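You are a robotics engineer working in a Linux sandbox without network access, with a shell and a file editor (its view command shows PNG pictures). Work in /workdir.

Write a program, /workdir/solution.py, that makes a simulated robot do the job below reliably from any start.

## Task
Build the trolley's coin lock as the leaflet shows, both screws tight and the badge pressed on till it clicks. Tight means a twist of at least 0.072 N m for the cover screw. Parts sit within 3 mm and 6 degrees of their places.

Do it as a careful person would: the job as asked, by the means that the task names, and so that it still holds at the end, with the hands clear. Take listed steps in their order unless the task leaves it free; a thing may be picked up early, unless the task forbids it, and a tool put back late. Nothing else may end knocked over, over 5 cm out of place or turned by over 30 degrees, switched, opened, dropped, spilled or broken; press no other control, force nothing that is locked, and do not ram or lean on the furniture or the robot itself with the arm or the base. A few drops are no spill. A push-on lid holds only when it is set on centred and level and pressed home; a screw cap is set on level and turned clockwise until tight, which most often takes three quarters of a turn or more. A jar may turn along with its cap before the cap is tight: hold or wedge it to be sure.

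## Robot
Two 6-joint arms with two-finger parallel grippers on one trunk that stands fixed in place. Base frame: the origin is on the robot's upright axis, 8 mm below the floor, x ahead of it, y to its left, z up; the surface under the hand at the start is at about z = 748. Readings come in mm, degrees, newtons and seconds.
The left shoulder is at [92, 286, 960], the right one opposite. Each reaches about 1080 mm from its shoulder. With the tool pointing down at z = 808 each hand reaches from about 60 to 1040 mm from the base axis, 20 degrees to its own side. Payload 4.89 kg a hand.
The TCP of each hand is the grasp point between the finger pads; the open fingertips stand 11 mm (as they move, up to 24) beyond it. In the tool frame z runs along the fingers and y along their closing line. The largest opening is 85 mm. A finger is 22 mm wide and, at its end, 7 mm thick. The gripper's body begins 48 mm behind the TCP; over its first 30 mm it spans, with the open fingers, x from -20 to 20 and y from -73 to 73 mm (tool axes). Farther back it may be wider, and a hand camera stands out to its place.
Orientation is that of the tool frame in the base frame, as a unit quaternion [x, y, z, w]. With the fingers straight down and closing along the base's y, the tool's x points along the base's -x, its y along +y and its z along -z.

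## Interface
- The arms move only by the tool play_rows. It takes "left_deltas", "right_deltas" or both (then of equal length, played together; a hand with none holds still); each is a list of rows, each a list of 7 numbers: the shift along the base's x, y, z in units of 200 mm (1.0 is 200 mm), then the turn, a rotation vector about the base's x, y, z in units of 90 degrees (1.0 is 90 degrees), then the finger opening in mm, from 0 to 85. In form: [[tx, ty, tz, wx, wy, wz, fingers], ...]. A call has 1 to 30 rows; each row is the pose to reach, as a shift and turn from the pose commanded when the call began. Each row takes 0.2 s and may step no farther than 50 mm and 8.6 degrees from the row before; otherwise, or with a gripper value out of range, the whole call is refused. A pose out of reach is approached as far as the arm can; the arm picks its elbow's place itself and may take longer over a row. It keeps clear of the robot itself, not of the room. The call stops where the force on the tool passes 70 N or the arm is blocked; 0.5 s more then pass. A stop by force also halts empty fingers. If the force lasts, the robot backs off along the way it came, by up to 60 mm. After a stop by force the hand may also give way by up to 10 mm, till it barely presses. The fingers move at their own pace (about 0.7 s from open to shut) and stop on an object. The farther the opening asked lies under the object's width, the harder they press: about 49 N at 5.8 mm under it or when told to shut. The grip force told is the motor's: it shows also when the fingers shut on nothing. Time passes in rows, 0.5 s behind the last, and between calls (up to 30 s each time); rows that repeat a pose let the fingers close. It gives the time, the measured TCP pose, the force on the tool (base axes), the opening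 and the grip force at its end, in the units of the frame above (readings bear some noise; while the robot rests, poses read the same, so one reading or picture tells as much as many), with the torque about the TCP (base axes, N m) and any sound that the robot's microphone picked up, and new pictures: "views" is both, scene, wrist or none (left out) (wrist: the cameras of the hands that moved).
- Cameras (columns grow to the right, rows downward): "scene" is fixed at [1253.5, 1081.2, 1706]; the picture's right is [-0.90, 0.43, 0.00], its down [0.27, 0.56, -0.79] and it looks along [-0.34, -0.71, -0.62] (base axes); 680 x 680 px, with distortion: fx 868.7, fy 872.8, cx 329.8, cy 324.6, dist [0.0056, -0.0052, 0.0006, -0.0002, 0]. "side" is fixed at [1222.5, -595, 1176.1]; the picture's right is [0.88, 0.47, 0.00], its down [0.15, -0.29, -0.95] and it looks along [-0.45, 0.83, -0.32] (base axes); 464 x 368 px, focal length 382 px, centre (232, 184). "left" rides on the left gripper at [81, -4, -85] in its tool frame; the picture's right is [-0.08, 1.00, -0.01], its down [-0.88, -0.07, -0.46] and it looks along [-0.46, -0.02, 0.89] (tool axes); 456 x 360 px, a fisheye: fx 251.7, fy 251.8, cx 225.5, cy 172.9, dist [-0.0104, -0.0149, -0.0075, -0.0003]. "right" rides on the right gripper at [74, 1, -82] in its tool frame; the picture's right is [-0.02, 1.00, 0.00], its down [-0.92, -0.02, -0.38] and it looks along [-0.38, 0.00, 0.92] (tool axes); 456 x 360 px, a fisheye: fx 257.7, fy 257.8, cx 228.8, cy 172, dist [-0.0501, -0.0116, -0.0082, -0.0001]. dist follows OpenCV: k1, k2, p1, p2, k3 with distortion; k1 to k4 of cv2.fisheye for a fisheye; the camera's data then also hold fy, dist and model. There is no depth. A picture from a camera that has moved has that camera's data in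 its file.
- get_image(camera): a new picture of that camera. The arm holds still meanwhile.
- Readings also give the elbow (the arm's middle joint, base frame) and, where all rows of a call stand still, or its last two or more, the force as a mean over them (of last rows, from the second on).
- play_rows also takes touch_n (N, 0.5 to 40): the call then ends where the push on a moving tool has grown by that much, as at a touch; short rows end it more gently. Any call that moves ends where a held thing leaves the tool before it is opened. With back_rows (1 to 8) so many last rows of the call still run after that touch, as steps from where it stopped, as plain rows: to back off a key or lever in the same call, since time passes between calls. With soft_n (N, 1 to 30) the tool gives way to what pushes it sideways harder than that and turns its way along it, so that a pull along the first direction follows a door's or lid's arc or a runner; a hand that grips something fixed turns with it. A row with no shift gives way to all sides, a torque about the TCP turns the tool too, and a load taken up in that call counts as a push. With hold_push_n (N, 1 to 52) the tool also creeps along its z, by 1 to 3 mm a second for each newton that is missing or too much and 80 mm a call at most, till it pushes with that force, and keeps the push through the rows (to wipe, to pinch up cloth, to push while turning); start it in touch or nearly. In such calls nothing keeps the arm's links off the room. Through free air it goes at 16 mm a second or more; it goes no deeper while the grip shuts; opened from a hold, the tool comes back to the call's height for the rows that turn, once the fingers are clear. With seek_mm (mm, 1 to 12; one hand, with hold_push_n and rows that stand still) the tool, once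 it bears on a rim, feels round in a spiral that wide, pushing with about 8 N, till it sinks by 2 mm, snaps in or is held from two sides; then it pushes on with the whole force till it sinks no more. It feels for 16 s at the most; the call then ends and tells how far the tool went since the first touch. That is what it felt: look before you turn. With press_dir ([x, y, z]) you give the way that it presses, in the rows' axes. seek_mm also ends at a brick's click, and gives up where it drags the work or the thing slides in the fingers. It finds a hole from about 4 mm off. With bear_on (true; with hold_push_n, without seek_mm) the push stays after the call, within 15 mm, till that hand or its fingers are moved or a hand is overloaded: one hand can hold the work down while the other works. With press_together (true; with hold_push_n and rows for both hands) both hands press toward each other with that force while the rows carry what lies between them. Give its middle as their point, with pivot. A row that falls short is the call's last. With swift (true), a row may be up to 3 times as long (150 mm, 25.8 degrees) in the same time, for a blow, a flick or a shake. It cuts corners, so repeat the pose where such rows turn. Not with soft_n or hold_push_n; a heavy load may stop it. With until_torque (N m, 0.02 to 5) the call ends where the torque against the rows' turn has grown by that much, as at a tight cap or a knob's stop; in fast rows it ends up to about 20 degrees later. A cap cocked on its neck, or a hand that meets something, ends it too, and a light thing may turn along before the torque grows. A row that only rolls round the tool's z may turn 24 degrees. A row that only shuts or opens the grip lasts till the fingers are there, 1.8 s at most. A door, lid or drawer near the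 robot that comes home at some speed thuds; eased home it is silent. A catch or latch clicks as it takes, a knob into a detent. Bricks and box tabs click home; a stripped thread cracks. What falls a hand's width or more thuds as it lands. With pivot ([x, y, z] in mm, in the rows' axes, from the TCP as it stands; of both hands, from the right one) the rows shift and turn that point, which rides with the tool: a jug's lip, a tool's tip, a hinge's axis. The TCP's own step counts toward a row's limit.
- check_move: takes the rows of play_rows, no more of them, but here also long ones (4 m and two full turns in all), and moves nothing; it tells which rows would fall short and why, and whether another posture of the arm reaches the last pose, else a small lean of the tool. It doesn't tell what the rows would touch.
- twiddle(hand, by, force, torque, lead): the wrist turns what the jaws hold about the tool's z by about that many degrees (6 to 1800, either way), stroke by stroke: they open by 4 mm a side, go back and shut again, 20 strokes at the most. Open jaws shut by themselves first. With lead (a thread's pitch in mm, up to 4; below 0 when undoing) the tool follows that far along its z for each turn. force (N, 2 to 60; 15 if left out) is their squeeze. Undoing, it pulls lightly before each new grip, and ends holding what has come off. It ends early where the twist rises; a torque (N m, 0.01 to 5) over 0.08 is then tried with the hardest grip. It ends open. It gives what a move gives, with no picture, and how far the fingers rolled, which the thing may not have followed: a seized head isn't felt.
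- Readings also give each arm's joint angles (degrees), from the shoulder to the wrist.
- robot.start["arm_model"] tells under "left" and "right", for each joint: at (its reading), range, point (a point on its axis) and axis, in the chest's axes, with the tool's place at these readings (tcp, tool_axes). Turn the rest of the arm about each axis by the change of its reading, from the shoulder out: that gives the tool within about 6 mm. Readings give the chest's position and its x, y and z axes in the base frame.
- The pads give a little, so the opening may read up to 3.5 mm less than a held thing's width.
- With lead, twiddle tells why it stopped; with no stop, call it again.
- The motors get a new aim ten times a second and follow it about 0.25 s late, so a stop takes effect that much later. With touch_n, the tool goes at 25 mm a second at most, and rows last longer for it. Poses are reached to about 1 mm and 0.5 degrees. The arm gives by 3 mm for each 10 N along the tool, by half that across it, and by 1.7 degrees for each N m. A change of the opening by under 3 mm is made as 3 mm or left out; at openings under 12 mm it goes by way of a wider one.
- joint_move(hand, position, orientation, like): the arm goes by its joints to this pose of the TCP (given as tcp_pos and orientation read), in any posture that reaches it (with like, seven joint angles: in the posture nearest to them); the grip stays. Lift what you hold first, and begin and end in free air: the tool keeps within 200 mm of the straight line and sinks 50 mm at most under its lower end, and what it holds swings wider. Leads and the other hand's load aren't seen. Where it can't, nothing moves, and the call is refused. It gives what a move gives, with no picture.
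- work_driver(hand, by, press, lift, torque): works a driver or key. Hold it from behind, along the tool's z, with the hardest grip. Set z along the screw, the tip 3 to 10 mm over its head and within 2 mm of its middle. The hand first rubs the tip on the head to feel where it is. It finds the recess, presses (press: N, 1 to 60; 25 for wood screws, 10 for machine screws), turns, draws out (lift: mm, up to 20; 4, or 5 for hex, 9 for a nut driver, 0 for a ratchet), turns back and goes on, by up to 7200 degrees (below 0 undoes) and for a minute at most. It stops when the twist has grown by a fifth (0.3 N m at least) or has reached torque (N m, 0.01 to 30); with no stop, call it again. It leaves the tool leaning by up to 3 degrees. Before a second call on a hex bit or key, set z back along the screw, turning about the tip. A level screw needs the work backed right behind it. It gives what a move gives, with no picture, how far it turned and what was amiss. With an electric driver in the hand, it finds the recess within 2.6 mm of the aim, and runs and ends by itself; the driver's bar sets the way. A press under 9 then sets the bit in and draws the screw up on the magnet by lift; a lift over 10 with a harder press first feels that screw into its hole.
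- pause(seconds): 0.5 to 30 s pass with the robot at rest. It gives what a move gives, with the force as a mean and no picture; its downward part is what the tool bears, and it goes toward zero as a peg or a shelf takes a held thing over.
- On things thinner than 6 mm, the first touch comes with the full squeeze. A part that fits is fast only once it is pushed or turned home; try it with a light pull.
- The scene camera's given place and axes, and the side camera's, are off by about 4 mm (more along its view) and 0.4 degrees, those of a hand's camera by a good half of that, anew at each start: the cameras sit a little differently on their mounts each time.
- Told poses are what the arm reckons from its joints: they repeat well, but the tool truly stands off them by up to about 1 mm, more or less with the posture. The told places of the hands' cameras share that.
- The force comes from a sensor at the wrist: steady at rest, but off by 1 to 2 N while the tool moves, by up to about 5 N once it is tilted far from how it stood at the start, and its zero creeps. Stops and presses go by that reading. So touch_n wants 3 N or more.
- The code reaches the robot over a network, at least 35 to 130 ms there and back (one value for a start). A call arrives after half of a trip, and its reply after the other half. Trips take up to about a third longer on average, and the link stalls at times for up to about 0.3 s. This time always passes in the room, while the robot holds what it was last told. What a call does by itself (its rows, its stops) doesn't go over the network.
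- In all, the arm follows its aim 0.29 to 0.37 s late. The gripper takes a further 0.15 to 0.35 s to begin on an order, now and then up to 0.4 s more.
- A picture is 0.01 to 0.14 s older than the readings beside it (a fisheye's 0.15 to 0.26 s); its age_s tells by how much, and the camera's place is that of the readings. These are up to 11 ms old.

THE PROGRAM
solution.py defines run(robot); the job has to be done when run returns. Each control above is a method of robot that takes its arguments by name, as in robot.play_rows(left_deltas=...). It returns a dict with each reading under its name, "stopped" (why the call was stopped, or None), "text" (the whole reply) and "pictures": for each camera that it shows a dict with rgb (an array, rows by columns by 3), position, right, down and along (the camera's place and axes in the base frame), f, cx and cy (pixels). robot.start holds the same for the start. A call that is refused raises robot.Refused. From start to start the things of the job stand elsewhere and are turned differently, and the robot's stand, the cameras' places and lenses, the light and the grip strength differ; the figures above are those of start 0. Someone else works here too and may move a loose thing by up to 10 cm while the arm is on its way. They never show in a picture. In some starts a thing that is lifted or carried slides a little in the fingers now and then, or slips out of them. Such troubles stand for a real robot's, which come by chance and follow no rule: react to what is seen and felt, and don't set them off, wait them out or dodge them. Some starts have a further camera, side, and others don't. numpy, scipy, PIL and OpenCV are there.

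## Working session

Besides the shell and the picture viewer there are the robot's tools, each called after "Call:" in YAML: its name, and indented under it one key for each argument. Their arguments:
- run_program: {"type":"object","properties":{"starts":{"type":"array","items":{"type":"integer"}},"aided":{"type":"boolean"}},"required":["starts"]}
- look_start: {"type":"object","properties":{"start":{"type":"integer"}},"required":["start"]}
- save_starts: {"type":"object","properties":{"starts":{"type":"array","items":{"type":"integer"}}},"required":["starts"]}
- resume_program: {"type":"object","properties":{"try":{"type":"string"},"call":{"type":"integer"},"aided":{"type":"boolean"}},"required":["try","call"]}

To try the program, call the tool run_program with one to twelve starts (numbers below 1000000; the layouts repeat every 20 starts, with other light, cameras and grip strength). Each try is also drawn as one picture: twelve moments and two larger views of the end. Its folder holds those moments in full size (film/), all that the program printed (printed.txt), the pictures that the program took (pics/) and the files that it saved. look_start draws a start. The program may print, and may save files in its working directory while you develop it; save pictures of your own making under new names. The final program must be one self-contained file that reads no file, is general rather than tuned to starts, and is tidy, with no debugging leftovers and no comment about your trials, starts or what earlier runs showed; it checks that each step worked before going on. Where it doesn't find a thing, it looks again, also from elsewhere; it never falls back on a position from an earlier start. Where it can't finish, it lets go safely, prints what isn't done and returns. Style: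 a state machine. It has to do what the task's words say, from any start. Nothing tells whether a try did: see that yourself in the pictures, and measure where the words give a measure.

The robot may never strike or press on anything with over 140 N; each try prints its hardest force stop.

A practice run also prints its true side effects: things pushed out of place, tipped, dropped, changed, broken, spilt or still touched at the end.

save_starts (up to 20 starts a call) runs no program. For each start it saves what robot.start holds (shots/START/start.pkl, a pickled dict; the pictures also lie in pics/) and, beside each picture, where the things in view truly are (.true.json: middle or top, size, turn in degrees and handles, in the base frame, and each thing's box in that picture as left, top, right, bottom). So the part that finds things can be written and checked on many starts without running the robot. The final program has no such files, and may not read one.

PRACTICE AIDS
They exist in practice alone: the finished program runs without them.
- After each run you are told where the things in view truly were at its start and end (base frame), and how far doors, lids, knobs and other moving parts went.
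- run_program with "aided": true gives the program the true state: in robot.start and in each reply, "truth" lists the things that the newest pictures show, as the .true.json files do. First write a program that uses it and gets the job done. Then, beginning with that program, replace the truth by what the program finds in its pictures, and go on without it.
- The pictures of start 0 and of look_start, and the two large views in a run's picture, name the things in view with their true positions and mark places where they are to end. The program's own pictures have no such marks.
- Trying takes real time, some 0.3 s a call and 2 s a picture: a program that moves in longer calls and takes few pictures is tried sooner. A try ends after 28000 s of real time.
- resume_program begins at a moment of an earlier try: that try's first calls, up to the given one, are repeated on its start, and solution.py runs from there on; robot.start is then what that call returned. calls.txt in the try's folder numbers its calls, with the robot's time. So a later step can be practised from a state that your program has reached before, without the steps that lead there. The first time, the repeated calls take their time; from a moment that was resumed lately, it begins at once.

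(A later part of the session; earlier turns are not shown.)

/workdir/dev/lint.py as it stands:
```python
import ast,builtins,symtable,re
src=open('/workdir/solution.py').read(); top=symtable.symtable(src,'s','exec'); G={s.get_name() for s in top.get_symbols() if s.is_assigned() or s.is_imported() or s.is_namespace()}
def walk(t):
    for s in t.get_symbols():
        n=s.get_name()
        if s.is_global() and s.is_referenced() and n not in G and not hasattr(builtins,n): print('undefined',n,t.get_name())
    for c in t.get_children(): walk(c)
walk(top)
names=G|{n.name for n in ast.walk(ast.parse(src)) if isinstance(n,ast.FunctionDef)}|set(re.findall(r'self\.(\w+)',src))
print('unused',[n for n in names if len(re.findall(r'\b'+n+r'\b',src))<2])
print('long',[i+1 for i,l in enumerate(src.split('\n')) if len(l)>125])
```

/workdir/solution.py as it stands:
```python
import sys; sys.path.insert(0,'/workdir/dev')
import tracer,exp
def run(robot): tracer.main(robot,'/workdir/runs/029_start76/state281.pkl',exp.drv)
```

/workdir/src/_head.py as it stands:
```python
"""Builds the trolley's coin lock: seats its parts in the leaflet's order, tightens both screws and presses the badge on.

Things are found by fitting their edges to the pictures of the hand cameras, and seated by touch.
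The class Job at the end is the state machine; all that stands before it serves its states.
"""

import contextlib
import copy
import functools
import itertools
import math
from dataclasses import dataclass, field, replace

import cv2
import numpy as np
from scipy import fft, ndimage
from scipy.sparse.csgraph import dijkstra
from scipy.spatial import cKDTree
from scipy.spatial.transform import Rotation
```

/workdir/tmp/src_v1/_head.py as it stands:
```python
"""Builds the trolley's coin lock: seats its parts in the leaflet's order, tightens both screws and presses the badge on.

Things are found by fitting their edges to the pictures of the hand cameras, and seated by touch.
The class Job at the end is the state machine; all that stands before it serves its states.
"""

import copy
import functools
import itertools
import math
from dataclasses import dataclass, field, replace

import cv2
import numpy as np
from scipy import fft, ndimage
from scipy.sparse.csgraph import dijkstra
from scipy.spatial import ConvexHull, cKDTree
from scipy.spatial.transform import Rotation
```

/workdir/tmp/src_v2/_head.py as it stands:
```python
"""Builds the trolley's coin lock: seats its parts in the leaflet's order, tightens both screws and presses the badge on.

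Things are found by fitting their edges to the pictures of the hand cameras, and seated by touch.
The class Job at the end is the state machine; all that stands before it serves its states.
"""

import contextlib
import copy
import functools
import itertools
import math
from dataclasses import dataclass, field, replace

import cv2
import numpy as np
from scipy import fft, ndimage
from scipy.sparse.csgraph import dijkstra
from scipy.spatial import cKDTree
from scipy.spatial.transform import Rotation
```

```bash
cd /workdir && cat src/j_bench.py src/k_hands.py
```

```text
# ---------------------------------------------------------------------------
# What is known of the table and the things on it
# ---------------------------------------------------------------------------

CONVINCING, CLEAR, CERTAIN = 0.4, 0.5, 0.7
SEAT_SHIFT, SEAT_TURN = 2.6, 4.5
FACING = (-45, 45)
LEVEL = (3, 3, 3, 0.01, 0.01, 3)
FALLEN = (3, 3, 0.3, 1, 1, 5)
PERCHED = (3, 3, 4, 8, 8, 5)
WORK_AREA = (330, 480)
STRIP_HOLES = [(kind, shift(0, 45 * k, 3)) for k, kind in enumerate([COVER_SCREW, COVER_SCREW, PAWL_BUFFER, PAWL_BUFFER])]


@dataclass(eq=False)
class Part:
    """pose is where the part was last seen, and seat its place in the housing once it is built in."""

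    kind: Kind
    pose: np.ndarray
    known: bool = False
    seat: np.ndarray = None

    @property
    def middle(self):
        return carry(self.pose, self.kind.shape.middle)

    @property
    def rest(self):
        return min(self.kind.rests, key=lambda rest: tilt_of(self.pose @ inverse(rest)))

    @property
    def tipped(self):
        return tilt_of(self.rest) > 0

    @property
    def levelled(self):
        """The pose without a slant that the part may have, kept in place where it is held."""
        return upright(self.pose @ inverse(self.rest), carry(self.rest, self.kind.holds[0].point)) @ self.rest

    @property
    def yaw_spread(self):
        return 0.001 if self.kind.turns == ANY_WAY and not self.tipped else 5


def best_of(found, name):
    pose, merit = max(found, key=lambda entry: entry[1], default=(None, 0))
    if merit < CONVINCING:
        raise Trouble(f"the {name} wasn't found")
    return pose


def find_housing(views):
    sweep = Sweep(views, (780, 100), WORK_AREA, 2.5)
    return best_of([entry for z in (780, 795, 810, 825) for entry in sweep.find(HOUSING, shift(z=z), FACING, LEVEL, 2)],
                   "housing")


def find_driver(sweep, table):
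    return best_of(sweep.find(DRIVER, shift(z=table + 6), FACING), "screwdriver")


def find_carton(views, spot):
    """A crate round the carton that stands on the table near a spot, in a list; empty if none shows."""
    sweep = Sweep(nearest_views(views, spot + np.insert(around(100), 2, 90, 1), count=4), spot, 200, 5)
    found = [(score, top, pose) for top in CARTON_TOPS for height in range(75, 120, 10)
             for pose, score in sweep.guesses(top, shift(z=spot[2] + height), (0, 180), 1)]
    return [crate(pose, top.low - (16, 16, pose[2, 3] - spot[2]), top.high + 16)
            for _, top, pose in sorted(found, key=lambda entry: entry[0])[-1:]]


def agreement(views, points):
    """How well the views agree on the pattern over a grid of points: near 1 where a printed face truly lies there."""
    seen = np.array([ndimage.binary_erosion(view.sees(points), iterations=3) for view in views])
    greys = np.array([tones(view.colours(points))[..., 2] for view in views])
    patterns = (ndimage.gaussian_filter(greys, (0, 1.5, 1.5)) - ndimage.gaussian_filter(greys, (0, 5, 5))) * seen
    own = (patterns**2).sum(0)
    return (patterns.sum(0) ** 2 - own).sum() / (((seen.sum(0) - 1) * own).sum() + 5)


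def find_leaflet(views, foot):
    """The leaflet's pose at the middle of its lower edge, and its width; foot is the table under the housing."""
    sweep, rest = Sweep(views, foot[:2, 3] - [200, 0], WORK_AREA, 4), shift(z=foot[2, 3] + 4) @ LEAFLET_SLOPE
    across = np.arange(-400, 400, 2.0)
    face = np.array([[(x, y, 0) for y in across] for x in range(-250, 0, 4)])
    boards = [fit(shape, guess, views, (6, 6, 0.5, 0.01, 0.01, 3))[0] for shape in map(leaflet_shape, range(370, 490, 12))
              for guess, _ in sweep.guesses(shape, rest, FACING, 2)]
    board = best_of([(pose, agreement(views, carry(pose, face[:, 120:280:2]))) for pose in boards], "leaflet")
    points = carry(board, face)
    paper, shown = 0, 0.1
    for view in views:
        seen, colours = view.sees(points), tones(view.colours(points))
        inner = colours[seen & (np.abs(across) < 130)]
        if len(inner) > 500:
            alike = norm((colours - np.median(inner, 0)) / [0.06, 0.08, 0.3]) < 1
            paper, shown = paper + (seen & alike).sum(0), shown + seen.sum(0)
    gain = np.cumsum(paper / shown - 0.3)
    last = np.argmax(gain - np.minimum.accumulate(gain))
    first = np.argmin(gain[:last + 1])
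    return board @ shift(y=(across[first] + across[last]) / 2), max(across[last] - across[first], 380)


class Bench:
    """The fixtures and the parts, as first found in some views from above.

    closer tells by how much the margins round the leaflet and the cartons are cut, so that an arm can reach past.
    """

    def __init__(self, housing, views):
        self.housing = fit(HOUSING, housing, views, LEVEL)[0]
        sweep = Sweep(views, housing[:2, 3], WORK_AREA, 2.5)
        self.strip = best_of(sweep.find(STRIP, shift(z=self.table), FACING), "strip with the screws")
        self.socket = find_driver(sweep, self.table)
        self.driver = Part(SCREWDRIVER, self.socket, True)
        board, width = find_leaflet(views, self.housing @ shift(z=-FLOOR_HEIGHT))
        block = level(*self.socket[:2, 3], self.table, yaw_of(housing))
        self.leaflet, self.closer = crate(board, (-0.72 * width, -width / 2 - 3, -9), (4, width / 2 + 3, 1)), 0
        self.cartons = [box for side in SIDES
                        for box in find_carton(views, carry(housing, (-245, side * 495, -FLOOR_HEIGHT)))]
        self.furniture = [
            crate(board @ inverse(LEAFLET_SLOPE), (-0.46 * width, -width / 2, -4), (0, width / 2, 0)),
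            crate(block, (-36, -54, 0), (36, 138, 70)), crate(block, (-17, 68, 0), (17, 102, 196)),
            crate(self.housing, (-20, -114, -60), (20, 114, -11)), *crates_for(STRIP, self.strip),
            *[crate(self.housing, (-42, side * 81, -60), (42, side * 114, -54)) for side in SIDES]]
        self.parts = [Part(kind, self.strip @ hole, True) for kind, hole in STRIP_HOLES]
        self.parts += [Part(kind, self.housing) for kind in (
            LOCK_COVER, COIN_DRAWER, COIN_BADGE, GUIDE_PLATE, CHAIN_ANCHOR, LOCKING_SLIDE, LOCK_PAWL, LOCK_PAWL)]
        self.search(views, housing[:2, 3], WORK_AREA)

    @property
    def table(self):
        return self.housing[2, 3] - FLOOR_HEIGHT

    def loose(self, kind=None):
        return [part for part in self.parts if part.seat is None and kind in (None, part.kind)]

    def seated(self, kind):
        return [part for part in self.parts if part.seat is not None and part.kind is kind]

    def part_crates(self, without=None, margin=0.0):
        return [box for part in [*self.parts, self.driver] if part.known and part is not without
                for box in crates_for(part.kind.shape, part.pose, margin)]

    def things(self, without=None):
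        into, half = self.leaflet
        leaflet = into, half - np.multiply(self.closer, (1, 1, 0.3))
        return [leaflet, *self.furniture, *crates_for(HOUSING, self.housing), *self.part_crates(without)]

    def obstacles(self, without=None, headroom=0.0):
        table = crate(shift(z=self.table), (250, -1200, -100), (1500, 1200, headroom))
        return [*self.things(without), *[(into, half - self.closer) for into, half in self.cartons], table]

    def measure_housing(self, views, blinds=()):
        """Fits the housing, or the cover on it, anew, so that it is known as the looking arm reckons places just now."""
        cover = next(iter(self.seated(LOCK_COVER)), None)
        pose, support = fit(COVER if cover else HOUSING, self.housing, views, (1, 1, 0.3, 0.01, 0.01, 0.2),
                            blinds=[*blinds, *self.part_crates(cover, margin=1)])
        if support > CLEAR:
            for part in self.parts:
                move = shift(*(pose - self.housing)[:3, 3]) if part.seat is None else pose @ inverse(self.housing)
                part.pose = move @ part.pose
            self.housing = pose

    def refit(self, part, near, views):
        """The pose at which a part shows best near another, and the merit of that."""
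        kind, blinds = part.kind, self.things(part)
        yaws = (0,) if 180 in kind.turns or kind.turns == ANY_WAY else (0, 180)
        guesses = [nudged(near, (x, y, 0, 0, 0, yaw), kind.shape.middle) for x, y in around(2.5) for yaw in yaws]
        spread = 3, 3, 0.05, kind.sway, kind.sway, Part(kind, near).yaw_spread
        pose, support = best_fit(kind.shape, guesses, views, spread, blinds)
        return pose, support * (0.7 + 0.3 * likeness(kind.shape, pose, views, blinds))

    def confirm(self, part, views):
        """Fits a part anew near where it was. Tells whether it is still there."""
        pose, merit = self.refit(part, part.pose, views)
        part.known = merit > CONVINCING
        if part.known:
            part.pose = pose
        return part.known

    def sits(self, part, goal, views):
        """Fits a part that has been let go over its seat. Tells whether it is there and straight."""
        shape, blinds = part.kind.shape, self.things(part)
        pose, support = fit(shape, goal, views, (1, 1, 0.3, 0.3, 0.3, part.yaw_spread), blinds=blinds)
        if support < CERTAIN:
            moves = [(x, y, z, 0, 0, 0) for x, y in around(3) for z in (0, 4)]
            guesses = [nudged(goal, move) for move in moves + [(0, 0, 0, 0, 0, k * part.yaw_spread) for k in range(-5, 6)]]
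            astray = best_fit(shape, guesses, views, (3, 3, 3, 6, 6, part.yaw_spread), blinds)
            if astray[1] > support + 0.12:
                pose, support = astray
        top, off = (*shape.middle[:2], shape.high[2]), inverse(goal) @ pose
        in_place = (norm(carry(off, top) - top) < SEAT_SHIFT and abs(yaw_of(off)) < SEAT_TURN
                    and tilt_of(off) < max(SEAT_TURN, 150 / shape.radius))
        part.known = support > CONVINCING
        part.pose = pose if part.known and not in_place else goal
        return part.known and in_place

    def review(self, view):
        """Checks the loose parts that a view should show, and searches it for those that have gone."""
        for part in self.loose():
            if part.known and norm(part.middle - view.eye) < 330:
                if view.sees(carry(part.pose, part.kind.shape.core), self.things(part)).all():
                    if not self.confirm(part, [view]):
                        self.search([view], part.middle, 150)

    def search(self, views, middle, half):
        """Searches a patch of the table for all the parts whose places aren't known, lying as they did."""
        sweep = Sweep(views, middle, half, 1.5 if np.max(half) > 250 else 1.0, self.things())
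        for part in self.loose():
            if not part.known:
                sweep.crates = self.things()
                for pose, merit in sweep.find(part.kind.shape, shift(z=self.table) @ part.rest)[:1]:
                    if merit > CONVINCING:
                        part.pose, part.known = pose, True

    def perches(self):
        """The middles of the raised faces on which a falling part may stay."""
        tops = [carry(self.strip, top) for top in ((0, 20, 17), (0, 110, 8))]
        tops += [carry(self.housing, (0, side * 98, -54)) for side in SIDES]
        tops += [carry(part.pose, (0, 0, 24)) for part in self.parts if part.kind is LOCK_COVER and part.known]
        return tops + [carry(self.housing, (0, 0, z)) for z in (0, 10) if not self.seated(LOCK_COVER)]

    def rummage(self, part, views, middle):
        """Poses with their merits at which a part may have come down near a spot: on any face, also on other things."""
        shape, others = part.kind.shape, self.part_crates(margin=1)
        found = [self.refit(part, self.strip @ hole, views) for kind, hole in STRIP_HOLES if kind is part.kind]
        sweep = Sweep(views, middle, 150, 1.0, self.things())
        for rest in part.kind.rests:
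            found += sweep.find(shape, shift(z=self.table) @ rest, spread=FALLEN, count=3)
        for top in self.perches():
            if norm((top - middle)[:2]) < 130:
                sweep = Sweep(views, top, 70, 1.0)
                for rest in part.kind.rests:
                    for pose, merit in sweep.find(shape, shift(z=top[2]) @ rest, spread=PERCHED, count=2):
                        if gaps_to(self.things(), carry(pose, shape.points)[None], 0)[0] < 3:
                            found.append((pose, 0.9 * merit))
        return [(pose, merit * (1 - tilt_of(pose) / 1200)) for pose, merit in found
                if (gaps_to(others, carry(pose, shape.core)[:, None], 0) > 0).mean() > 0.8]

    def are_free(self, part, poses):
        """For each pose, whether a part may be set down there."""
        points = np.array([carry(pose, part.kind.shape.points[::9]) for pose in poses])
        near = norm(points.mean(1) - self.housing[:3, 3]) < 300
        return near & (gaps_to(self.things(part) + self.cartons, points, 0) > 18)
# ---------------------------------------------------------------------------
# The two arms at the bench: one works while the other waits aside
# ---------------------------------------------------------------------------

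PARKING = (480, 430, 1150, 0, 0, 0)
SURVEY = [((560, 380, 1150, 0, 0, 0), 85), ((700, 330, 1110, 0, 0, 0), 50), ((700, 120, 1110, 0, 0, 0), 20),
          ((780, 60, 1110, 120, 0, -8), 85), ((800, 150, 1110, 135, 0, -20), 85), ((820, 330, 1110, 150, 0, -20), 85),
          (PARKING, 85)]
HEADROOM = 38.0
ON_THE_RIM = 2.5


def own_side(arm, stance):
    """The tool pose for a stance that is given for the left arm."""
    return tool_poses(np.multiply(stance, (1, arm.side, 1, arm.side, arm.side, 1)))[0]


class Hands:
    """arm is the working one; it holds the part load, taken in some way, at the pose in_hand in its tool's frame."""

    def __init__(self, robot):
        readings = dict(robot.start)
        self.arms = [Arm(robot, hand, readings) for hand in ("left", "right")]
        self.arm, self.bench = self.arms[0], None
        self.load = self.in_hand = self.way = self.taken_at = self.hover = None

    def survey(self, attempt):
        """Looks over the table with both hands, sets their cameras right, and finds the things."""
        views, aside = {arm: [] for arm in self.arms}, shift(*-around(35, 60)[attempt])
        for arm in self.arms:
            arm.move(shift(z=max(0, PARKING[2] - arm.aim[2, 3])) @ arm.aim)
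            arm.move(own_side(arm, PARKING))
        for arm in self.arms:
            for stance, arm.opening in SURVEY:
                arm.move(aside @ own_side(arm, stance))
                views[arm].append(arm.look())
            arm.correct(best_of([camera_shift(views[arm][:3])], "pair of finger pads"), views[arm])
        all_views = sum(views.values(), [])
        housing = find_housing(all_views)
        for arm in self.arms:
            arm.correct(arm.correction @ camera_turn(HOUSING, housing, views[arm]), views[arm])
        self.bench = Bench(housing, all_views)
        self.bench.measure_housing([self.look_at(housing[:3, 3])])

    def use(self, arm):
        if arm is not self.arm:
            self.park()
            self.arm = arm

    def park(self):
        self.go(own_side(self.arm, PARKING))

    def balls(self):
        """Balls that cover the working gripper and its load."""
        balls = [self.arm.balls()]
        if self.load:
            points = self.load.kind.shape.points
            balls.append(np.insert(carry(self.in_hand, points[::1 + len(points) // 60]), 3, 2.0, 1))
        return np.concatenate(balls)

    def rise(self):
        """Goes straight back up to the height from which the tool last went down among the things."""
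        height, self.hover = self.hover, None
        if height is not None:
            self.arm.move(shift(z=height - self.arm.aim[2, 3]) @ self.arm.aim, step=12)

    def go(self, pose):
        self.rise()
        route = find_route(self.arm.linkage, self.arm.aim, pose, self.balls(), self.bench.obstacles(headroom=HEADROOM))
        if route is None:
            self.arm.linkage.shunned.append(pose)
            raise Trouble(f"the {self.arm.hand} arm has no clear route")
        self.arm.follow(route)

    def hover_over(self, way, height=HOVER):
        """Goes over the start of a way with the fingers opened for it. Returns the view from there."""
        if way.opening < self.arm.opening:
            self.arm.grip(way.opening)
        self.go(shift(z=height) @ way.start @ way.grasp)
        if way.opening > self.arm.opening:
            self.arm.grip(way.opening)
        return self.arm.look()

    def viewpoint(self, target, distance=185.0, like=None):
        arm = self.arm
        return find_viewpoint(arm.linkage, arm.mount[:3, 3], target, distance, arm.aim if like is None else like,
                              self.balls(), self.bench.obstacles(headroom=HEADROOM))

    def look_at(self, target, distance=185.0, like=None):
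        pose = self.viewpoint(target, distance, like)
        if pose is None:
            raise Trouble(f"the {self.arm.hand} camera can't get near enough")
        self.go(pose)
        return self.arm.look()

    def look_around(self, spot):
        """Views of a spot from three sides, by the nearer arm."""
        self.use(min(self.arms, key=lambda arm: norm(arm.linkage.base - spot) - 100 * (arm is self.arm)))
        targets = [spot + [x, y, 0] for x, y in disc(0, 0, -120, 3)]
        return [self.look_at(target, 215) for target in targets if self.viewpoint(target, 215) is not None]

    def take(self, part, way):
        """Goes down from the hover over a part, grips it and lifts it."""
        arm, tool, self.hover = self.arm, way.start @ way.grasp, self.arm.aim[2, 3]
        arm.move(shift(z=self.hover - tool[2, 3] - 8) @ tool)
        if not arm.feel(shift(z=5) @ tool, 7, step=4):
            arm.feel(shift(z=-2 * part.tipped) @ tool, 5)
        if arm.tool[2, 3] - tool[2, 3] > 3:
            raise Trouble(f"the fingers met something beside the {part.kind.name}")
        arm.grip(way.hold.width - way.hold.squeeze)
        if not -5 < arm.width - way.hold.width < 2.5 or arm.width < 1.2 or arm.reading("finger_force") < 5:
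            arm.grip(way.opening)
            raise Trouble(f"the {part.kind.name} wasn't gripped")
        x, _, z = (inverse(tool) @ arm.tool)[:3, 3]
        self.way = replace(way, grasp=way.grasp @ shift(x, 0, z))
        self.load, self.in_hand, self.taken_at, part.known = part, inverse(self.way.grasp), arm.tool, False
        self.rise()

    def measure_load(self, view):
        """Finds how far the load has sunk or turned between the fingers."""
        kind, point = self.load.kind, self.way.hold.point
        frame = level(*view.tool[:3, 3], math.degrees(math.atan2(-view.tool[0, 1], view.tool[1, 1])))
        gripped = inverse(frame) @ view.tool @ inverse(self.way.grasp)
        swing = min(6, 150 / kind.shape.radius)
        moves = [(0, 0, -sink, 0, pitch, 0) for sink in (0, 2.5, 5) for pitch in (0, -swing, swing)]
        moves += [(0, 0, 0, side * kind.sway, 0, side * swing) for side in SIDES]
        shows = np.less(kind.blur, UNSEEN)
        guesses = [nudged(gripped, move, point) for move in np.unique(np.array(moves) * shows, axis=0)]
        spread = np.where(shows, (0.15, 0.15, 2, max(0.3, kind.sway), swing / 3, swing / 3), 0.1)
        pose, support = best_fit(kind.shape, guesses, [view.within(frame)], spread, pivot=point)
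        if support > CONVINCING:
            change = np.r_[carry(pose, point) - carry(gripped, point), rotation_of(pose @ inverse(gripped))]
            self.in_hand = inverse(view.tool) @ frame @ nudged(gripped, change * (np.abs(change) > kind.blur), point)

    def bring(self, goal, height=HOVER):
        """Carries the load to a height over a goal, and looks how it hangs. Returns that view."""
        self.go(shift(z=height) @ goal @ self.way.grasp)
        self.hover = self.arm.aim[2, 3]
        view = self.arm.look()
        self.measure_load(view)
        return view

    def can_hold_at(self, goal):
        """Whether the load, as it hangs now, can be held at a goal."""
        tool, crates = goal @ inverse(self.in_hand), self.bench.obstacles()
        return (norm(rotation_of(self.in_hand @ self.way.grasp)) < 20
                and clearances(self.arm.linkage, tool, self.arm.balls(), crates)[0] > -4)

    def lower(self, tool, start):
        """Lowers the tool toward a pose from a height over it, till it touches. Returns how far it stays above."""
        self.arm.move(shift(z=start) @ tool, step=12)
        self.arm.feel(shift(z=-2) @ tool)
        return self.arm.tool[2, 3] - tool[2, 3]

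    def nest(self, goal):
        """Lowers the load into a pocket, feeling round for it where it lands on the rim."""
        kind = self.load.kind
        if self.lower(goal @ inverse(self.in_hand), kind.entry + 7) > ON_THE_RIM:
            felt = self.arm.rest(3, hold_push_n=10, seek_mm=3)
            self.arm.ease()
            if not felt and (self.arm.tool @ self.in_hand - goal)[2, 3] > ON_THE_RIM:
                raise Trouble(f"the {kind.name} didn't go in")

    def thread(self, goal, entry, attempt):
        """Lowers the load onto a pin or into a hole that begins at some height; where it misses, it tries round about."""
        tool, radius = goal @ inverse(self.in_hand), 1.2 + attempt % 3
        for offset in [(0, 0), *disc(0, 0, 2 * radius, round(4 * radius))]:
            if self.lower(shift(*tool[:2, :2] @ offset) @ tool, entry + 7) < max(4.5, entry / 3):
                return
            self.arm.move(shift(z=4) @ self.arm.aim)
        raise Trouble(f"the {self.load.kind.name} didn't go in")

    def release(self):
        part, arm = self.load, self.arm
        part.pose, part.known, self.load = arm.tool @ self.in_hand, True, None
        arm.grip(max(self.way.hold.width + RELEASE_PLAY, LEAST_OPENING) if part.kind is not SCREWDRIVER else self.way.opening)
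        self.rise()

    def lose_load(self):
        """Notes that the load has slipped out where the tool is now."""
        if self.load:
            self.load.pose, self.load = self.arm.tool @ self.in_hand, None
```

```bash
cd /workdir && cat src/m_job.py dev/tracer.py dev/res.sh dev/build.sh dev/tr.py dev/judge.py dev/lib.py dev/show.py
```

```text
# ---------------------------------------------------------------------------
# The job, as a state machine: each state does one thing and returns the next
# ---------------------------------------------------------------------------

MOST_TROUBLES = 7
MOST_PLANS = 14
HARDEST_PUSH = 52


class Hopeless(Exception):
    """The job can't be finished."""


def unmoved(before, part):
    """Whether a part is still about at the pose for which a way was planned."""
    change = part.pose @ inverse(before)
    return norm(carry(change, part.middle) - part.middle) < 4 and abs(yaw_of(change)) < 6


def followed(way, before, part):
    """The way, moved along with its part from the pose that it was planned for."""
    start, now = carry(before, way.hold.point), carry(part.pose, way.hold.point)
    return replace(way, start=level(*now, yaw_of(part.pose @ inverse(before))) @ shift(*-start) @ way.start)


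class Job:
    """steps are the parts still to seat, and slack the seats of the screws still to tighten.

    leads are the spots at which a search has already turned up the part of the present step.
    """

    def __init__(self, robot):
        self.robot, self.hands = robot, Hands(robot)
        self.steps = list(STEPS)
        self.slack = [seat for kind, seat in STEPS if kind is COVER_SCREW]
        self.clicked, self.leads = False, []
        self.part = self.way = self.goal = None
        self.plans = self.shifts = self.tries = self.troubles = 0

    @property
    def bench(self):
        return self.hands.bench

    def run(self):
        state = self.survey
        while state:
            try:
                state = state()
            except (Trouble, Hopeless, ValueError, self.robot.Refused) as trouble:
                print(f"Trouble: {trouble}")
                self.troubles += 1
                if isinstance(trouble, Slipped):
                    self.hands.lose_load()
                state = self.give_up if isinstance(trouble, Hopeless) or self.troubles > MOST_TROUBLES else self.go_on

    def survey(self):
        self.hands.survey(self.troubles)
        return self.next_step

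    def next_step(self):
        self.part, self.leads, self.plans, self.shifts, self.troubles = None, [], 0, 0, 0
        for arm in self.hands.arms:
            arm.linkage.shunned.clear()
        return self.go_on

    def go_on(self):
        """Takes the present step up from where it stands."""
        load = self.hands.load
        if self.bench is None:
            return self.survey
        if load is self.bench.driver:
            return self.drive if self.slack else self.stow_driver
        if load:
            return self.seat if self.way.seats else self.set_down
        if self.slack and len(self.bench.seated(COVER_SCREW)) == len(SIDES):
            return self.fetch_driver
        if self.steps:
            return self.plan
        return self.finish if self.clicked else self.press_badge

    def plan(self):
        """Picks the part for this step and a way to bring it on toward its seat."""
        (kind, seat), bench = self.steps[0], self.bench
        self.plans += 1
        if self.plans > MOST_PLANS:
            raise Hopeless(f"the {kind.name} couldn't be brought to its place")
        arms, goal = self.hands.arms, bench.housing @ seat
        self.part = self.part or min(bench.loose(kind), key=lambda part: Planner(arms, bench, part).effort(goal))
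        if not self.part.known:
            return self.seek_part
        self.way = Planner(arms, bench, self.part).best_way(goal, 25 + 10 * self.shifts)
        if self.way is None:
            self.part.known = False
            raise Trouble(f"there is no way to take the {kind.name}")
        return self.approach

    def seek_part(self):
        """Looks for a lost part, first where it last was and then ever farther off."""
        part, bench, found = self.part, self.bench, []
        spots = carry(bench.housing, [(x, y, 0) for x in (-10, 150) for y in range(-400, 401, 200)])
        for count, spot in enumerate([part.middle, *sorted(spots, key=lambda spot: norm(spot - part.middle))]):
            spot = np.r_[spot[:2], bench.table]
            for pose, merit in bench.rummage(part, self.hands.look_around(spot), spot):
                doubts = sum(norm(lead - carry(pose, part.kind.shape.middle)) < 12 for lead in self.leads)
                found.append((pose, merit - 0.07 * doubts))
            if any(merit > max(CONVINCING, 0.6 - 0.05 * count) for _, merit in found):
                break
        part.pose, part.known = best_of(found, part.kind.name), True
        self.leads.append(part.middle)
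        return self.plan

    def approach(self):
        """Looks at the part from above and from the hover, from where it is then taken."""
        hands, bench, part, way = self.hands, self.bench, self.part, self.way
        planned = part.pose
        hands.use(way.arm)
        first = hands.look_at(part.middle, like=way.start @ way.grasp)
        bench.review(first)
        if not (part.known and unmoved(planned, part)):
            return self.plan
        second = hands.hover_over(followed(way, planned, part))
        if not (bench.confirm(part, [second]) and bench.confirm(part, [first, second]) and unmoved(planned, part)):
            return self.plan
        self.tries = 0
        hands.take(part, followed(way, planned, part))
        return self.go_on

    def set_down(self):
        hands = self.hands
        if strains(hands.arm, self.way.goal @ self.way.grasp, self.way.opening, self.bench.obstacles())[0] == np.inf:
            return self.set_aside
        hands.bring(self.way.goal)
        hands.lower(self.way.goal @ hands.way.grasp, 14)
        hands.release()
        self.shifts += 1
        self.part.pose = shift(z=self.way.goal[2, 3] - self.part.levelled[2, 3]) @ self.part.levelled
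        self.bench.review(hands.look_at(self.part.middle))
        return self.plan

    def seat(self):
        hands, bench, kind = self.hands, self.bench, self.part.kind
        in_housing = inverse(bench.housing) @ self.way.goal
        view = hands.bring(self.way.goal)
        bench.measure_housing([view], crates_for(kind.shape, view.tool @ hands.in_hand, 1))
        seat = self.steps[0][1]
        self.goal = seat @ turn(z=15 * round(yaw_of(in_housing) / 15))
        short = 4 * round((in_housing - seat)[2, 3] / 4) if kind is COVER_SCREW else 0
        goal, hands.arm.sounds = shift(z=short) @ bench.housing @ self.goal, ""
        self.tries += 1
        if self.tries > 2 + kind.threaded or not hands.can_hold_at(goal):
            return self.set_aside
        if kind.threaded:
            hands.thread(goal, kind.entry - short, self.tries - 1)
        else:
            hands.nest(goal)
        hands.release()
        return self.inspect

    def set_aside(self):
        """Finds a spot of the table for a part that has to be gripped anew."""
        ways = Planner(self.hands.arms, self.bench, self.part).set_downs(self.hands.way)
        if not ways:
            raise Hopeless(f"the {self.part.kind.name} can't be put down")
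        self.way = ways[0]
        return self.set_down

    def inspect(self):
        """Checks that the part sits in its place; if it doesn't, it is taken again."""
        hands, bench, part = self.hands, self.bench, self.part
        part.pose = bench.housing @ self.goal
        views = [hands.arm.look(), hands.look_at(part.middle, 160)]
        bench.measure_housing(views)
        if not bench.sits(part, bench.housing @ self.goal, views):
            raise Trouble(f"the {part.kind.name} doesn't sit in its place")
        part.seat = self.steps.pop(0)[1]
        if part.kind is LOCK_COVER:
            bench.measure_housing(views)
        return self.next_step

    def fetch_driver(self):
        hands, bench = self.hands, self.bench
        driver, planned = bench.driver, bench.driver.pose
        if not driver.known:
            raise Hopeless("the screwdriver is lost")
        heads = [carry(bench.housing @ seat, SCREW_HEAD) for seat in self.slack]
        way = next(iter(driver_pickings(hands.arms, driver.levelled, heads, bench.obstacles(driver))), None)
        if way is None:
            raise Hopeless("there is no way to bring the screwdriver to the screws")
        hands.use(way.arm)
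        first = hands.look_at(carry(driver.pose, way.hold.point), 230 + 20 * self.troubles, like=way.start @ way.grasp)
        views = [first, hands.hover_over(way, DRIVER_LIFT)]
        if not bench.confirm(driver, views):
            driver.known = True
            driver.pose = find_driver(Sweep(views, planned[:2, 3], 200, 2), bench.table)
            raise Trouble("the screwdriver has been moved")
        hands.take(driver, followed(way, planned, driver))
        hands.measure_load(hands.arm.look())
        bench.socket = upright(hands.taken_at @ hands.in_hand, (0, 0, SCREWDRIVER.entry))
        return self.next_step

    def drive(self):
        """Runs a screw in till the driver's clutch clicks."""
        hands, bench, arm = self.hands, self.bench, self.hands.arm
        head = carry(bench.housing @ self.slack[0], SCREW_HEAD)
        goal = driver_over(arm, hands.way.grasp, head, bench.obstacles())[1]
        view = hands.bring(goal, DRIVER_HOVER)
        bench.measure_housing([view], crates_for(DRIVER, view.tool @ hands.in_hand, 1))
        aside = arm.aim[:3, :2] @ around(2.5, 4)[self.troubles]
        tool = shift(*carry(bench.housing @ self.slack[0], SCREW_HEAD) - head + aside) @ goal @ inverse(hands.in_hand)
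        arm.move(shift(z=12) @ tool, step=6)
        if arm.feel(shift(z=6) @ tool):
            arm.move(shift(z=5) @ arm.aim)
        arm.sounds = ""
        stopped = arm.call("work_driver", hand=arm.hand, by=7200, press=10, lift=4, torque=0.3)
        arm.aim = arm.tool
        depth = tool[2, 3] - arm.tool[2, 3]
        hands.rise()
        if "click" not in arm.sounds or not 1 < depth < 11:
            raise Trouble(f"the screw didn't come tight ({stopped})")
        self.slack.pop(0)
        return self.next_step

    def stow_driver(self):
        hands = self.hands
        hands.bring(self.bench.socket, DRIVER_LIFT)
        hands.thread(self.bench.socket, SCREWDRIVER.entry, self.troubles)
        hands.release()
        return self.next_step

    def press_badge(self):
        """Presses on the badge with the shut fingers, ever harder, till it clicks."""
        hands, arm, badge = self.hands, self.hands.arm, self.bench.seated(COIN_BADGE)[0]
        hands.rise()
        arm.grip(0)
        top = carry(self.bench.housing @ badge.seat, [0, 0, BADGE.high[2] + fingertip(0)])
        tool = level(*top, arm.linkage.stance(arm.aim)[3]) @ DOWN
        hands.go(shift(z=HOVER) @ tool)
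        hands.hover = arm.aim[2, 3]
        arm.move(shift(z=8) @ tool, step=12)
        arm.feel(shift(z=-5) @ tool)
        for force in (20, 35, HARDEST_PUSH, HARDEST_PUSH, 55, 58, 61):
            if force <= HARDEST_PUSH:
                arm.rest(10, hold_push_n=force, soft_n=2)
            else:
                arm.play([shift(z=-np.clip(0.35 * (force - arm.reading("force")[2]), 0, 2)) @ arm.aim] * 3)
                arm.aim = arm.tool
            self.clicked = "snap" in arm.sounds or "click" in arm.sounds
            if self.clicked:
                break
        arm.ease()
        if not self.clicked:
            raise Trouble("the badge didn't click")
        return self.finish

    def give_up(self):
        """Puts back what is held, and says what is left to do."""
        hands = self.hands
        with contextlib.suppress(Trouble, ValueError, self.robot.Refused):
            if hands.load:
                spot = hands.taken_at @ hands.in_hand
                hands.bring(spot, DRIVER_LIFT if hands.load is self.bench.driver else HOVER)
                hands.lower(hands.taken_at, hands.hover - hands.taken_at[2, 3])
                hands.release()
        undone = [f"seat the {kind.name}" for kind, _ in self.steps] + ["tighten a cover screw"] * len(self.slack)
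        print("Not done:", ", ".join(undone + ["press the badge on"]))
        return self.finish

    def finish(self):
        """Takes the hand clear of the work."""
        with contextlib.suppress(Trouble, ValueError, self.robot.Refused):
            if self.bench:
                self.hands.park()


def run(robot):
    Job(robot).run()
"""runs the production job with logging: trace.txt (detail), log.pkl (pictures), fits.pkl"""
import lib,pickle,os,time,traceback,builtins
from lib import *
np.set_printoptions(suppress=True,precision=1,linewidth=200)
F=None; LOG=[]; FITS=[]; N=[0]; LAST={}; T0=time.time()
def tr(*a): print(*a,file=F,flush=True)
def vb(show,*a): tr(('' if show else '.')+a[0],*a[1:])
def f1(v): return '('+','.join(f'{x:.1f}'.replace('-0.0','0').replace('0.0','0') if abs(x)<.05 else f'{x:.1f}' for x in v)+')'
def d6(e): return f1(e[:3,3])+(f1(rotation_of(e)) if norm(rotation_of(e))>1 else '')
SKIP=r'(time_s|left_|right_|chest|taken|hardest press|stops so far|(left|right) joints allow|stopped in row.*as much as was asked|mean force|.*sank and bears again)'
JOB=None; WAT={}
def watch():
    h=JOB and JOB.hands
    if not h or not h.load or 'truth' not in LAST: WAT.clear(); return
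    T=shift(*LAST[h.arm.hand+'_tcp_pos']); T[:3,:3]=Rotation.from_quat(LAST[h.arm.hand+'_orientation']).as_matrix(); k=h.load.kind
    c=[t for t in LAST['truth'] if t['name'] in(k.name,'electric cross '+k.name)]
    if not c: return
    t=min(c,key=lambda t:norm(t['centre']-T[:3,3])); p=carry(inverse(T),t['centre']); ti=t.get('tilt',0)
    if 'p' not in WAT: WAT.update(p=p,t=ti)
    elif norm(p-WAT['p'])>2.5: vb(3.5<norm(p-WAT['p'])<25,'  SLID',N[0],f1(p-WAT['p']),'tilt',WAT['t'],ti); WAT.update(p=p,t=ti)
class Rec:
    def __init__(s,r): s.r=r; s.start=r.start; s.Refused=r.Refused; LAST.update(r.start)
    def __getattr__(s,n):
        if n.startswith('__'): raise AttributeError(n)
        f=getattr(s.r,n)
        def g(**k):
            N[0]+=1; r=f(**k); LAST.update(r)
            for l in r['text'].split('\n'):
                if not re.match(SKIP,l): vb(not re.match('turned|stopped: the twist|the (left|right) tool went|heard: (click|snap)$',l),'    >',l.split('; the commanded')[0][:330])
            watch()
            if n=='get_image':
                p=r['pictures'][k['camera']]; LOG.append(dict(tag=LAST.get('tag'),call=N[0],cam=k['camera'],pic=p,read={a:b for a,b in LAST.items() if a not in('pictures','arm_model','text')}))
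            return r
        return g
def wrapm(cls,name,fn):
    old=getattr(cls,name); setattr(cls,name,functools.wraps(old)(lambda s,*a,**k:fn(old,s,*a,**k)))
_fit=lib.fit; SUP=[]
def fit2(shape,guess,views,spread,reaches=(4,3,2,1.5),blinds=(),pivot=None):
    r=_fit(shape,guess,views,spread,reaches,blinds,pivot)
    if len(reaches)>2: SUP.append(r)
    return r
lib.fit=fit2
def name(sh): return next((k for k,v in vars(lib).items() if v is sh),None)
def rec(sh,T,views,what): FITS.extend(dict(view=v.idx,cam=v.pose,shape=name(sh),pose=T,what=what) for v in views)
def tru(kind,T,frame):
    m=carry(T,kind.shape.middle); c=[t for t in LAST.get('truth',[]) if t['name']==kind.name or t['name']=='electric cross '+kind.name]
    if kind is SCREWDRIVER: m=carry(T,[0,0,48.5]); c=[t for t in LAST.get('truth',[]) if t['name'].endswith('shaft')]
    if not c: return ''
    t=min(c,key=lambda t:norm(t['centre']-m)); return 'true'+f1((t['centre']-m)@frame[:3,:3])+f"y{wrap(t.get('yaw',0)-90-yaw_of(T),180):.0f}t{t.get('tilt')}"
def pl(old,s,poses,**k):
    r=old(s,poses,**k); e=inverse(s.aim)@s.tool
    if not k and (norm(e[:3,3])>1.4 or norm(rotation_of(e))>1): vb(norm(e[:3,3])>3 and LAST['tag'][:6]!='finish','  miss',N[0],d6(e),f1(s.reading('force')))
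    return r
wrapm(Arm,'play',pl)
def look(old,s): v=old(s); v.idx=len(LOG)-1; return v
wrapm(Arm,'look',look)
def mh(old,s,views,*a):
    H=s.housing; r=old(s,views,*a); vb(SUP[-1][1]<.5 or norm((H-s.housing)[:3,3])>1.6,f'  #{views[-1].idx} housing {SUP[-1][1]:.2f}',d6(inverse(H)@s.housing)); rec(HOUSING,s.housing,views,'housing'); return r
wrapm(Bench,'measure_housing',mh)
def cf(old,s,part,views,*a):
    P=part.pose; r=old(s,part,views,*a)
    if part is JOB.part or not r: (not r or SUP[-1][1]<.55) and tr(f'  #{views[-1].idx} confirm {part.kind.name} {SUP[-1][1]:.2f}','' if r else 'GONE',d6(inverse(P)@SUP[-1][0])); rec(part.kind.shape,SUP[-1][0],views[-1:],'confirm')
    return r
wrapm(Bench,'confirm',cf)
def se(old,s,views,*a):
    u=[p for p in s.loose() if not p.known]; r=old(s,views,*a); vb(len(u)<8 or not all(p.known for p in u),'  search',*[f'{p.kind.name.split()[-1]}'+(f'{p.middle[:2].round().astype(int)}{yaw_of(p.pose):.0f}/{tilt_of(p.pose):.0f}' if p.known else ' MISSING') for p in u])
    for p in u:
        if p.known: rec(p.kind.shape,p.pose,views[-1:],'search')
    return r
wrapm(Bench,'search',se)
def ml(old,s,view):
    P=inverse(s.way.grasp); k=s.load.kind; old(s,view); pt=s.way.hold.point
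    fr=level(*view.tool[:3,3],math.degrees(math.atan2(-view.tool[0,1],view.tool[1,1]))); G=inverse(fr)@view.tool@P; T,su=SUP[-1]; ch=not np.allclose(P,s.in_hand) and k is not SCREWDRIVER
    vb(ch or su<.45,f'  #{view.idx} load {su:.2f}','CH' if ch else '',f1(carry(T,pt)-carry(G,pt))+f1(rotation_of(T@inverse(G))),tru(k,view.tool@s.in_hand,fr)); rec(k.shape,view.tool@s.in_hand,[view],'load')
wrapm(Hands,'measure_load',ml)
def tk(old,s,part,way,*a):
    try: return old(s,part,way,*a)
    finally: vb(way.cost>60 or not s.load or abs(s.arm.width-way.hold.width)>1.2,f'  take {way.arm.hand} cost {way.cost:.0f}',way.arm.linkage.stance(way.start@way.grasp).round().astype(int),way.hold.point,f'w {s.arm.width:.1f}/{way.hold.width} F {s.arm.reading("finger_force")} closer {s.bench.closer}')
wrapm(Hands,'take',tk)
def lo(old,s,goal,*a,**k):
    r=old(s,goal,*a,**k); LAST['goal']=goal; LAST['n']=N[0]; vb(r>6.5 or r<-1.9,'  lower',f1((s.arm.tool-goal)[:3,3]),'F',f1(s.arm.reading('force'))); return r
wrapm(Hands,'lower',lo)
def rl(old,s,*a,**k):
    if 'goal' in LAST and N[0]>LAST['n']: e=inverse(LAST['goal'])@s.arm.tool; vb(norm(e[:3,3])>2.8 or norm(s.arm.reading('force')[:2])>6,'  release',f1((s.arm.tool-LAST['goal'])[:3,3]),'F',f1(s.arm.reading('force')))
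    return old(s,*a,**k)
wrapm(Hands,'release',rl)
def ru(old,s,part,views,m):
    r=sorted(old(s,part,views,m),key=lambda e:-e[1]); k=part.kind
    tr('  rummage',[v.idx for v in views],*[f'{me:.2f}@{carry(T,k.shape.middle).round().astype(int)}/{tilt_of(T):.0f}' for T,me in r[:3]],tru(k,r[0][0],np.eye(4)) if r else ''); r and rec(k.shape,r[0][0],views,'search'); return r
wrapm(Bench,'rummage',ru)
def si(old,s,part,goal,views):
    k=len(SUP); r=old(s,part,goal,views); e=inverse(goal)@part.pose
    vb(not r or norm(e[:3,3])>1.7 or norm(rotation_of(e))>2.5 or SUP[k][1]<.55,f'  #{views[-1].idx} sits {r}',*[f'{su:.2f}' for _,su in SUP[k:]],d6(e),tru(part.kind,goal,s.housing)); rec(part.kind.shape,part.pose,views,'inspect'); return r
wrapm(Bench,'sits',si)
DROP={}; DS={}
def br(old,s,goal,*a):
    k=s.load.kind.name.split()[-1]; rng=DS.setdefault('rng',np.random.default_rng(int(abs(s.bench.housing[0,3])*1000)))
    DS['armed']=id(s.load) not in DS and rng.random()<DROP.get(k,0); DS[id(s.load)]=1
    return old(s,goal,*a)
wrapm(Hands,'bring',br)
def dp(old,s,poses,**k):
    if not DS.get('armed'): return old(s,poses,**k)
    DS['armed']=False; n=int(DS['rng'].integers(1,min(len(poses),25))); chunk=(list(poses)+[poses[-1]]*5)[:n+4]; back=inverse(s.aim)
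    s.call('play_rows',**{s.hand+'_deltas':[np.r_[(p[:3,3]-s.aim[:3,3])/200,rotation_of(p@back)/90,s.opening if i<n else min(85,max(13,s.width+6))].tolist() for i,p in enumerate(chunk)]})
    s.call('pause',seconds=2); s.aim=s.tool; B=JOB.bench; kind=JOB.hands.load.kind
    c=[t for t in LAST.get('truth',[]) if t['name']==kind.name and not any(p.known and norm(p.middle-t['centre'])<4 for p in B.parts)]
    tr('  DROPPED at',f1(carry(inverse(B.housing),s.tool[:3,3]).round()),*[f"-> {carry(inverse(B.housing),t['centre']).round()} t{t.get('tilt')}" for t in c]); WAT.clear()
    raise Slipped('forced')
wrapm(Arm,'play',dp)
class P(pickle.Pickler):
    def persistent_id(s,o):
        if isinstance(o,Rec): return 'robot'
        if isinstance(o,(Kind,Shape)): return name(o)
        if isinstance(o,dict) and 'time_s' in o: return 'readings'
def state(old,s,*a):
    n=old.__name__; k=s.steps[0][0].name if s.steps else ''; LAST['tag']=f'{n} {k}'
    if n not in('next_step','go_on'): tr(f'@{n} {k.split()[-1] if k else k} {N[0]}')
    if n in('go_on','plan'):
        with open(f'state{N[0]}.pkl','wb') as f: P(f).dump((s,n))
    part=s.part; seat=s.steps[0][1] if s.steps else None
    try: return old(s,*a)
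    except Exception as e: vb(str(e)!='forced','  TROUBLE',str(e)[:110],*([] if isinstance(e,(Trouble,Hopeless)) else [traceback.format_exc()[-600:]])); raise
import inspect as _i
for n,f in list(vars(Job).items()):
    if _i.isfunction(f) and n not in('__init__','run') and not n.startswith('_'): wrapm(Job,n,state)
def main(robot,resume=None,body=None):
    global F,JOB
    F=open('trace.txt','w'); R=Rec(robot)
    try:
        if resume:
            rd=dict(robot.start)
            class U(pickle.Unpickler):
                def persistent_load(s,k): return R if k=='robot' else rd if k=='readings' else getattr(lib,k)
            JOB,n=U(open(resume,'rb')).load(); JOB.survey=getattr(JOB,n); N[0]=int(re.findall(r'state(\d+)',resume)[0])
        else: JOB=Job(R)
        body(JOB) if body else JOB.run()
    finally:
        pickle.dump(LOG,open('log.pkl','wb')); pickle.dump(FITS,open('fits.pkl','wb')); tr(f'END calls {N[0]} pics {len(LOG)} t {LAST["time_s"]:.0f} real {time.time()-T0:.0f}')
cat > /workdir/solution.py <<X
import sys; sys.path.insert(0,'/workdir/dev')
import tracer${3:+,exp}
def run(robot): tracer.main(robot${1:+,'/workdir/runs/$1/state$2.pkl'}${3:+,exp.$3})
X
cd /workdir; python - <<'P'
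import glob
open('solution.py','w').write('\n\n\n'.join(open(f).read().strip('\n') for f in ['src/_head.py']+sorted(glob.glob('src/[a-y]_*.py')))+'\n')
P
python -c "import solution" && wc -l solution.py
"tr.py RUN.. : the notable lines of traces (-v: all, optional from-call to-call)"
import sys,glob
v='-v' in sys.argv; A=[a for a in sys.argv[1:] if a!='-v']; lo,hi=(list(map(int,A[1:]))+[9999])[:2] if A[1:] else (0,9999)
for f in sorted(glob.glob(f'/workdir/runs/{A[0]}*/trace.txt')):
    print('=====',f.split('/')[-2]); head=''; n=lo
    for l in open(f):
        if l[0]=='@': head=l.strip(); n=int(l.split()[-1])
        elif (v or l[0]!='.') and lo<=n<=hi: print(head,l.strip('. \n').replace('tool went since the first touch','').replace('(0,0,','(,')); head=' '
"judge.py RUN : checks the end state of aided traced runs from the last truths seen"
import sys; sys.path.insert(0,'/workdir/dev')
from world import *
for d in sorted(glob.glob(f'/workdir/runs/{sys.argv[1]}*')):
    print(d.split('/')[-1],open(d+'/printed.txt').read()[:300].replace('\n','|'))
import contextlib, copy, functools, itertools, math, time, re, glob, numpy as np, cv2
from scipy.spatial.transform import Rotation
from scipy import ndimage, fft
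from scipy.spatial import cKDTree, ConvexHull
from scipy.sparse.csgraph import dijkstra
from dataclasses import dataclass, field, replace
for _f in sorted(glob.glob('/workdir/src/[a-y]_*.py')):
    exec(compile(open(_f).read(),_f,'exec'))
"show.py run idx[:half] ... -> tmp/a.png ; idx alone = overlay of fits, idxf = full picture"
import sys; sys.path.insert(0,'/workdir/dev')
from world import *
import lib
d=sorted(glob.glob(f'/workdir/runs/*{sys.argv[1]}'))[-1]; L=pickle.load(open(d+'/log.pkl','rb')); FI=pickle.load(open(d+'/fits.pkl','rb')); ims=[]; px=330
for a in sys.argv[2:]:
    m=re.match(r'(\d+)([fhn]?):?(\d*)',a); i=int(m[1]); v=viewof(L[i]); fs=[f for f in FI if f['view']==i]
    v.rgb=(255*(v.rgb/255.)**.7).astype(np.uint8)
    if m[2]=='f' or not fs: im=cv2.resize(v.rgb,(px,px*v.rgb.shape[0]//v.rgb.shape[1]),interpolation=cv2.INTER_AREA)
    else:
        f=[f for f in fs if (f['what']=='housing')==(m[2]=='h')] or fs; f=f[-1]; v.pose=f['cam']; sh=getattr(lib,f['shape'])
        im=overlay(v,[] if m[2]=='n' else [(sh,f['pose'])],carry(f['pose'],sh.middle),float(m[3] or sh.radius*1.3+6),px=px)
    im=np.ascontiguousarray(im); cv2.putText(im,a,(3,14),0,.5,(255,255,0),1); ims.append(im)
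save('/workdir/tmp/a.png',grid(ims,min(4,len(ims))))
```

```bash
cd /workdir && sh dev/build.sh && python dev/lint.py | head -20
```

```text
1970 solution.py
unused []
long [741, 1236, 1686]
```

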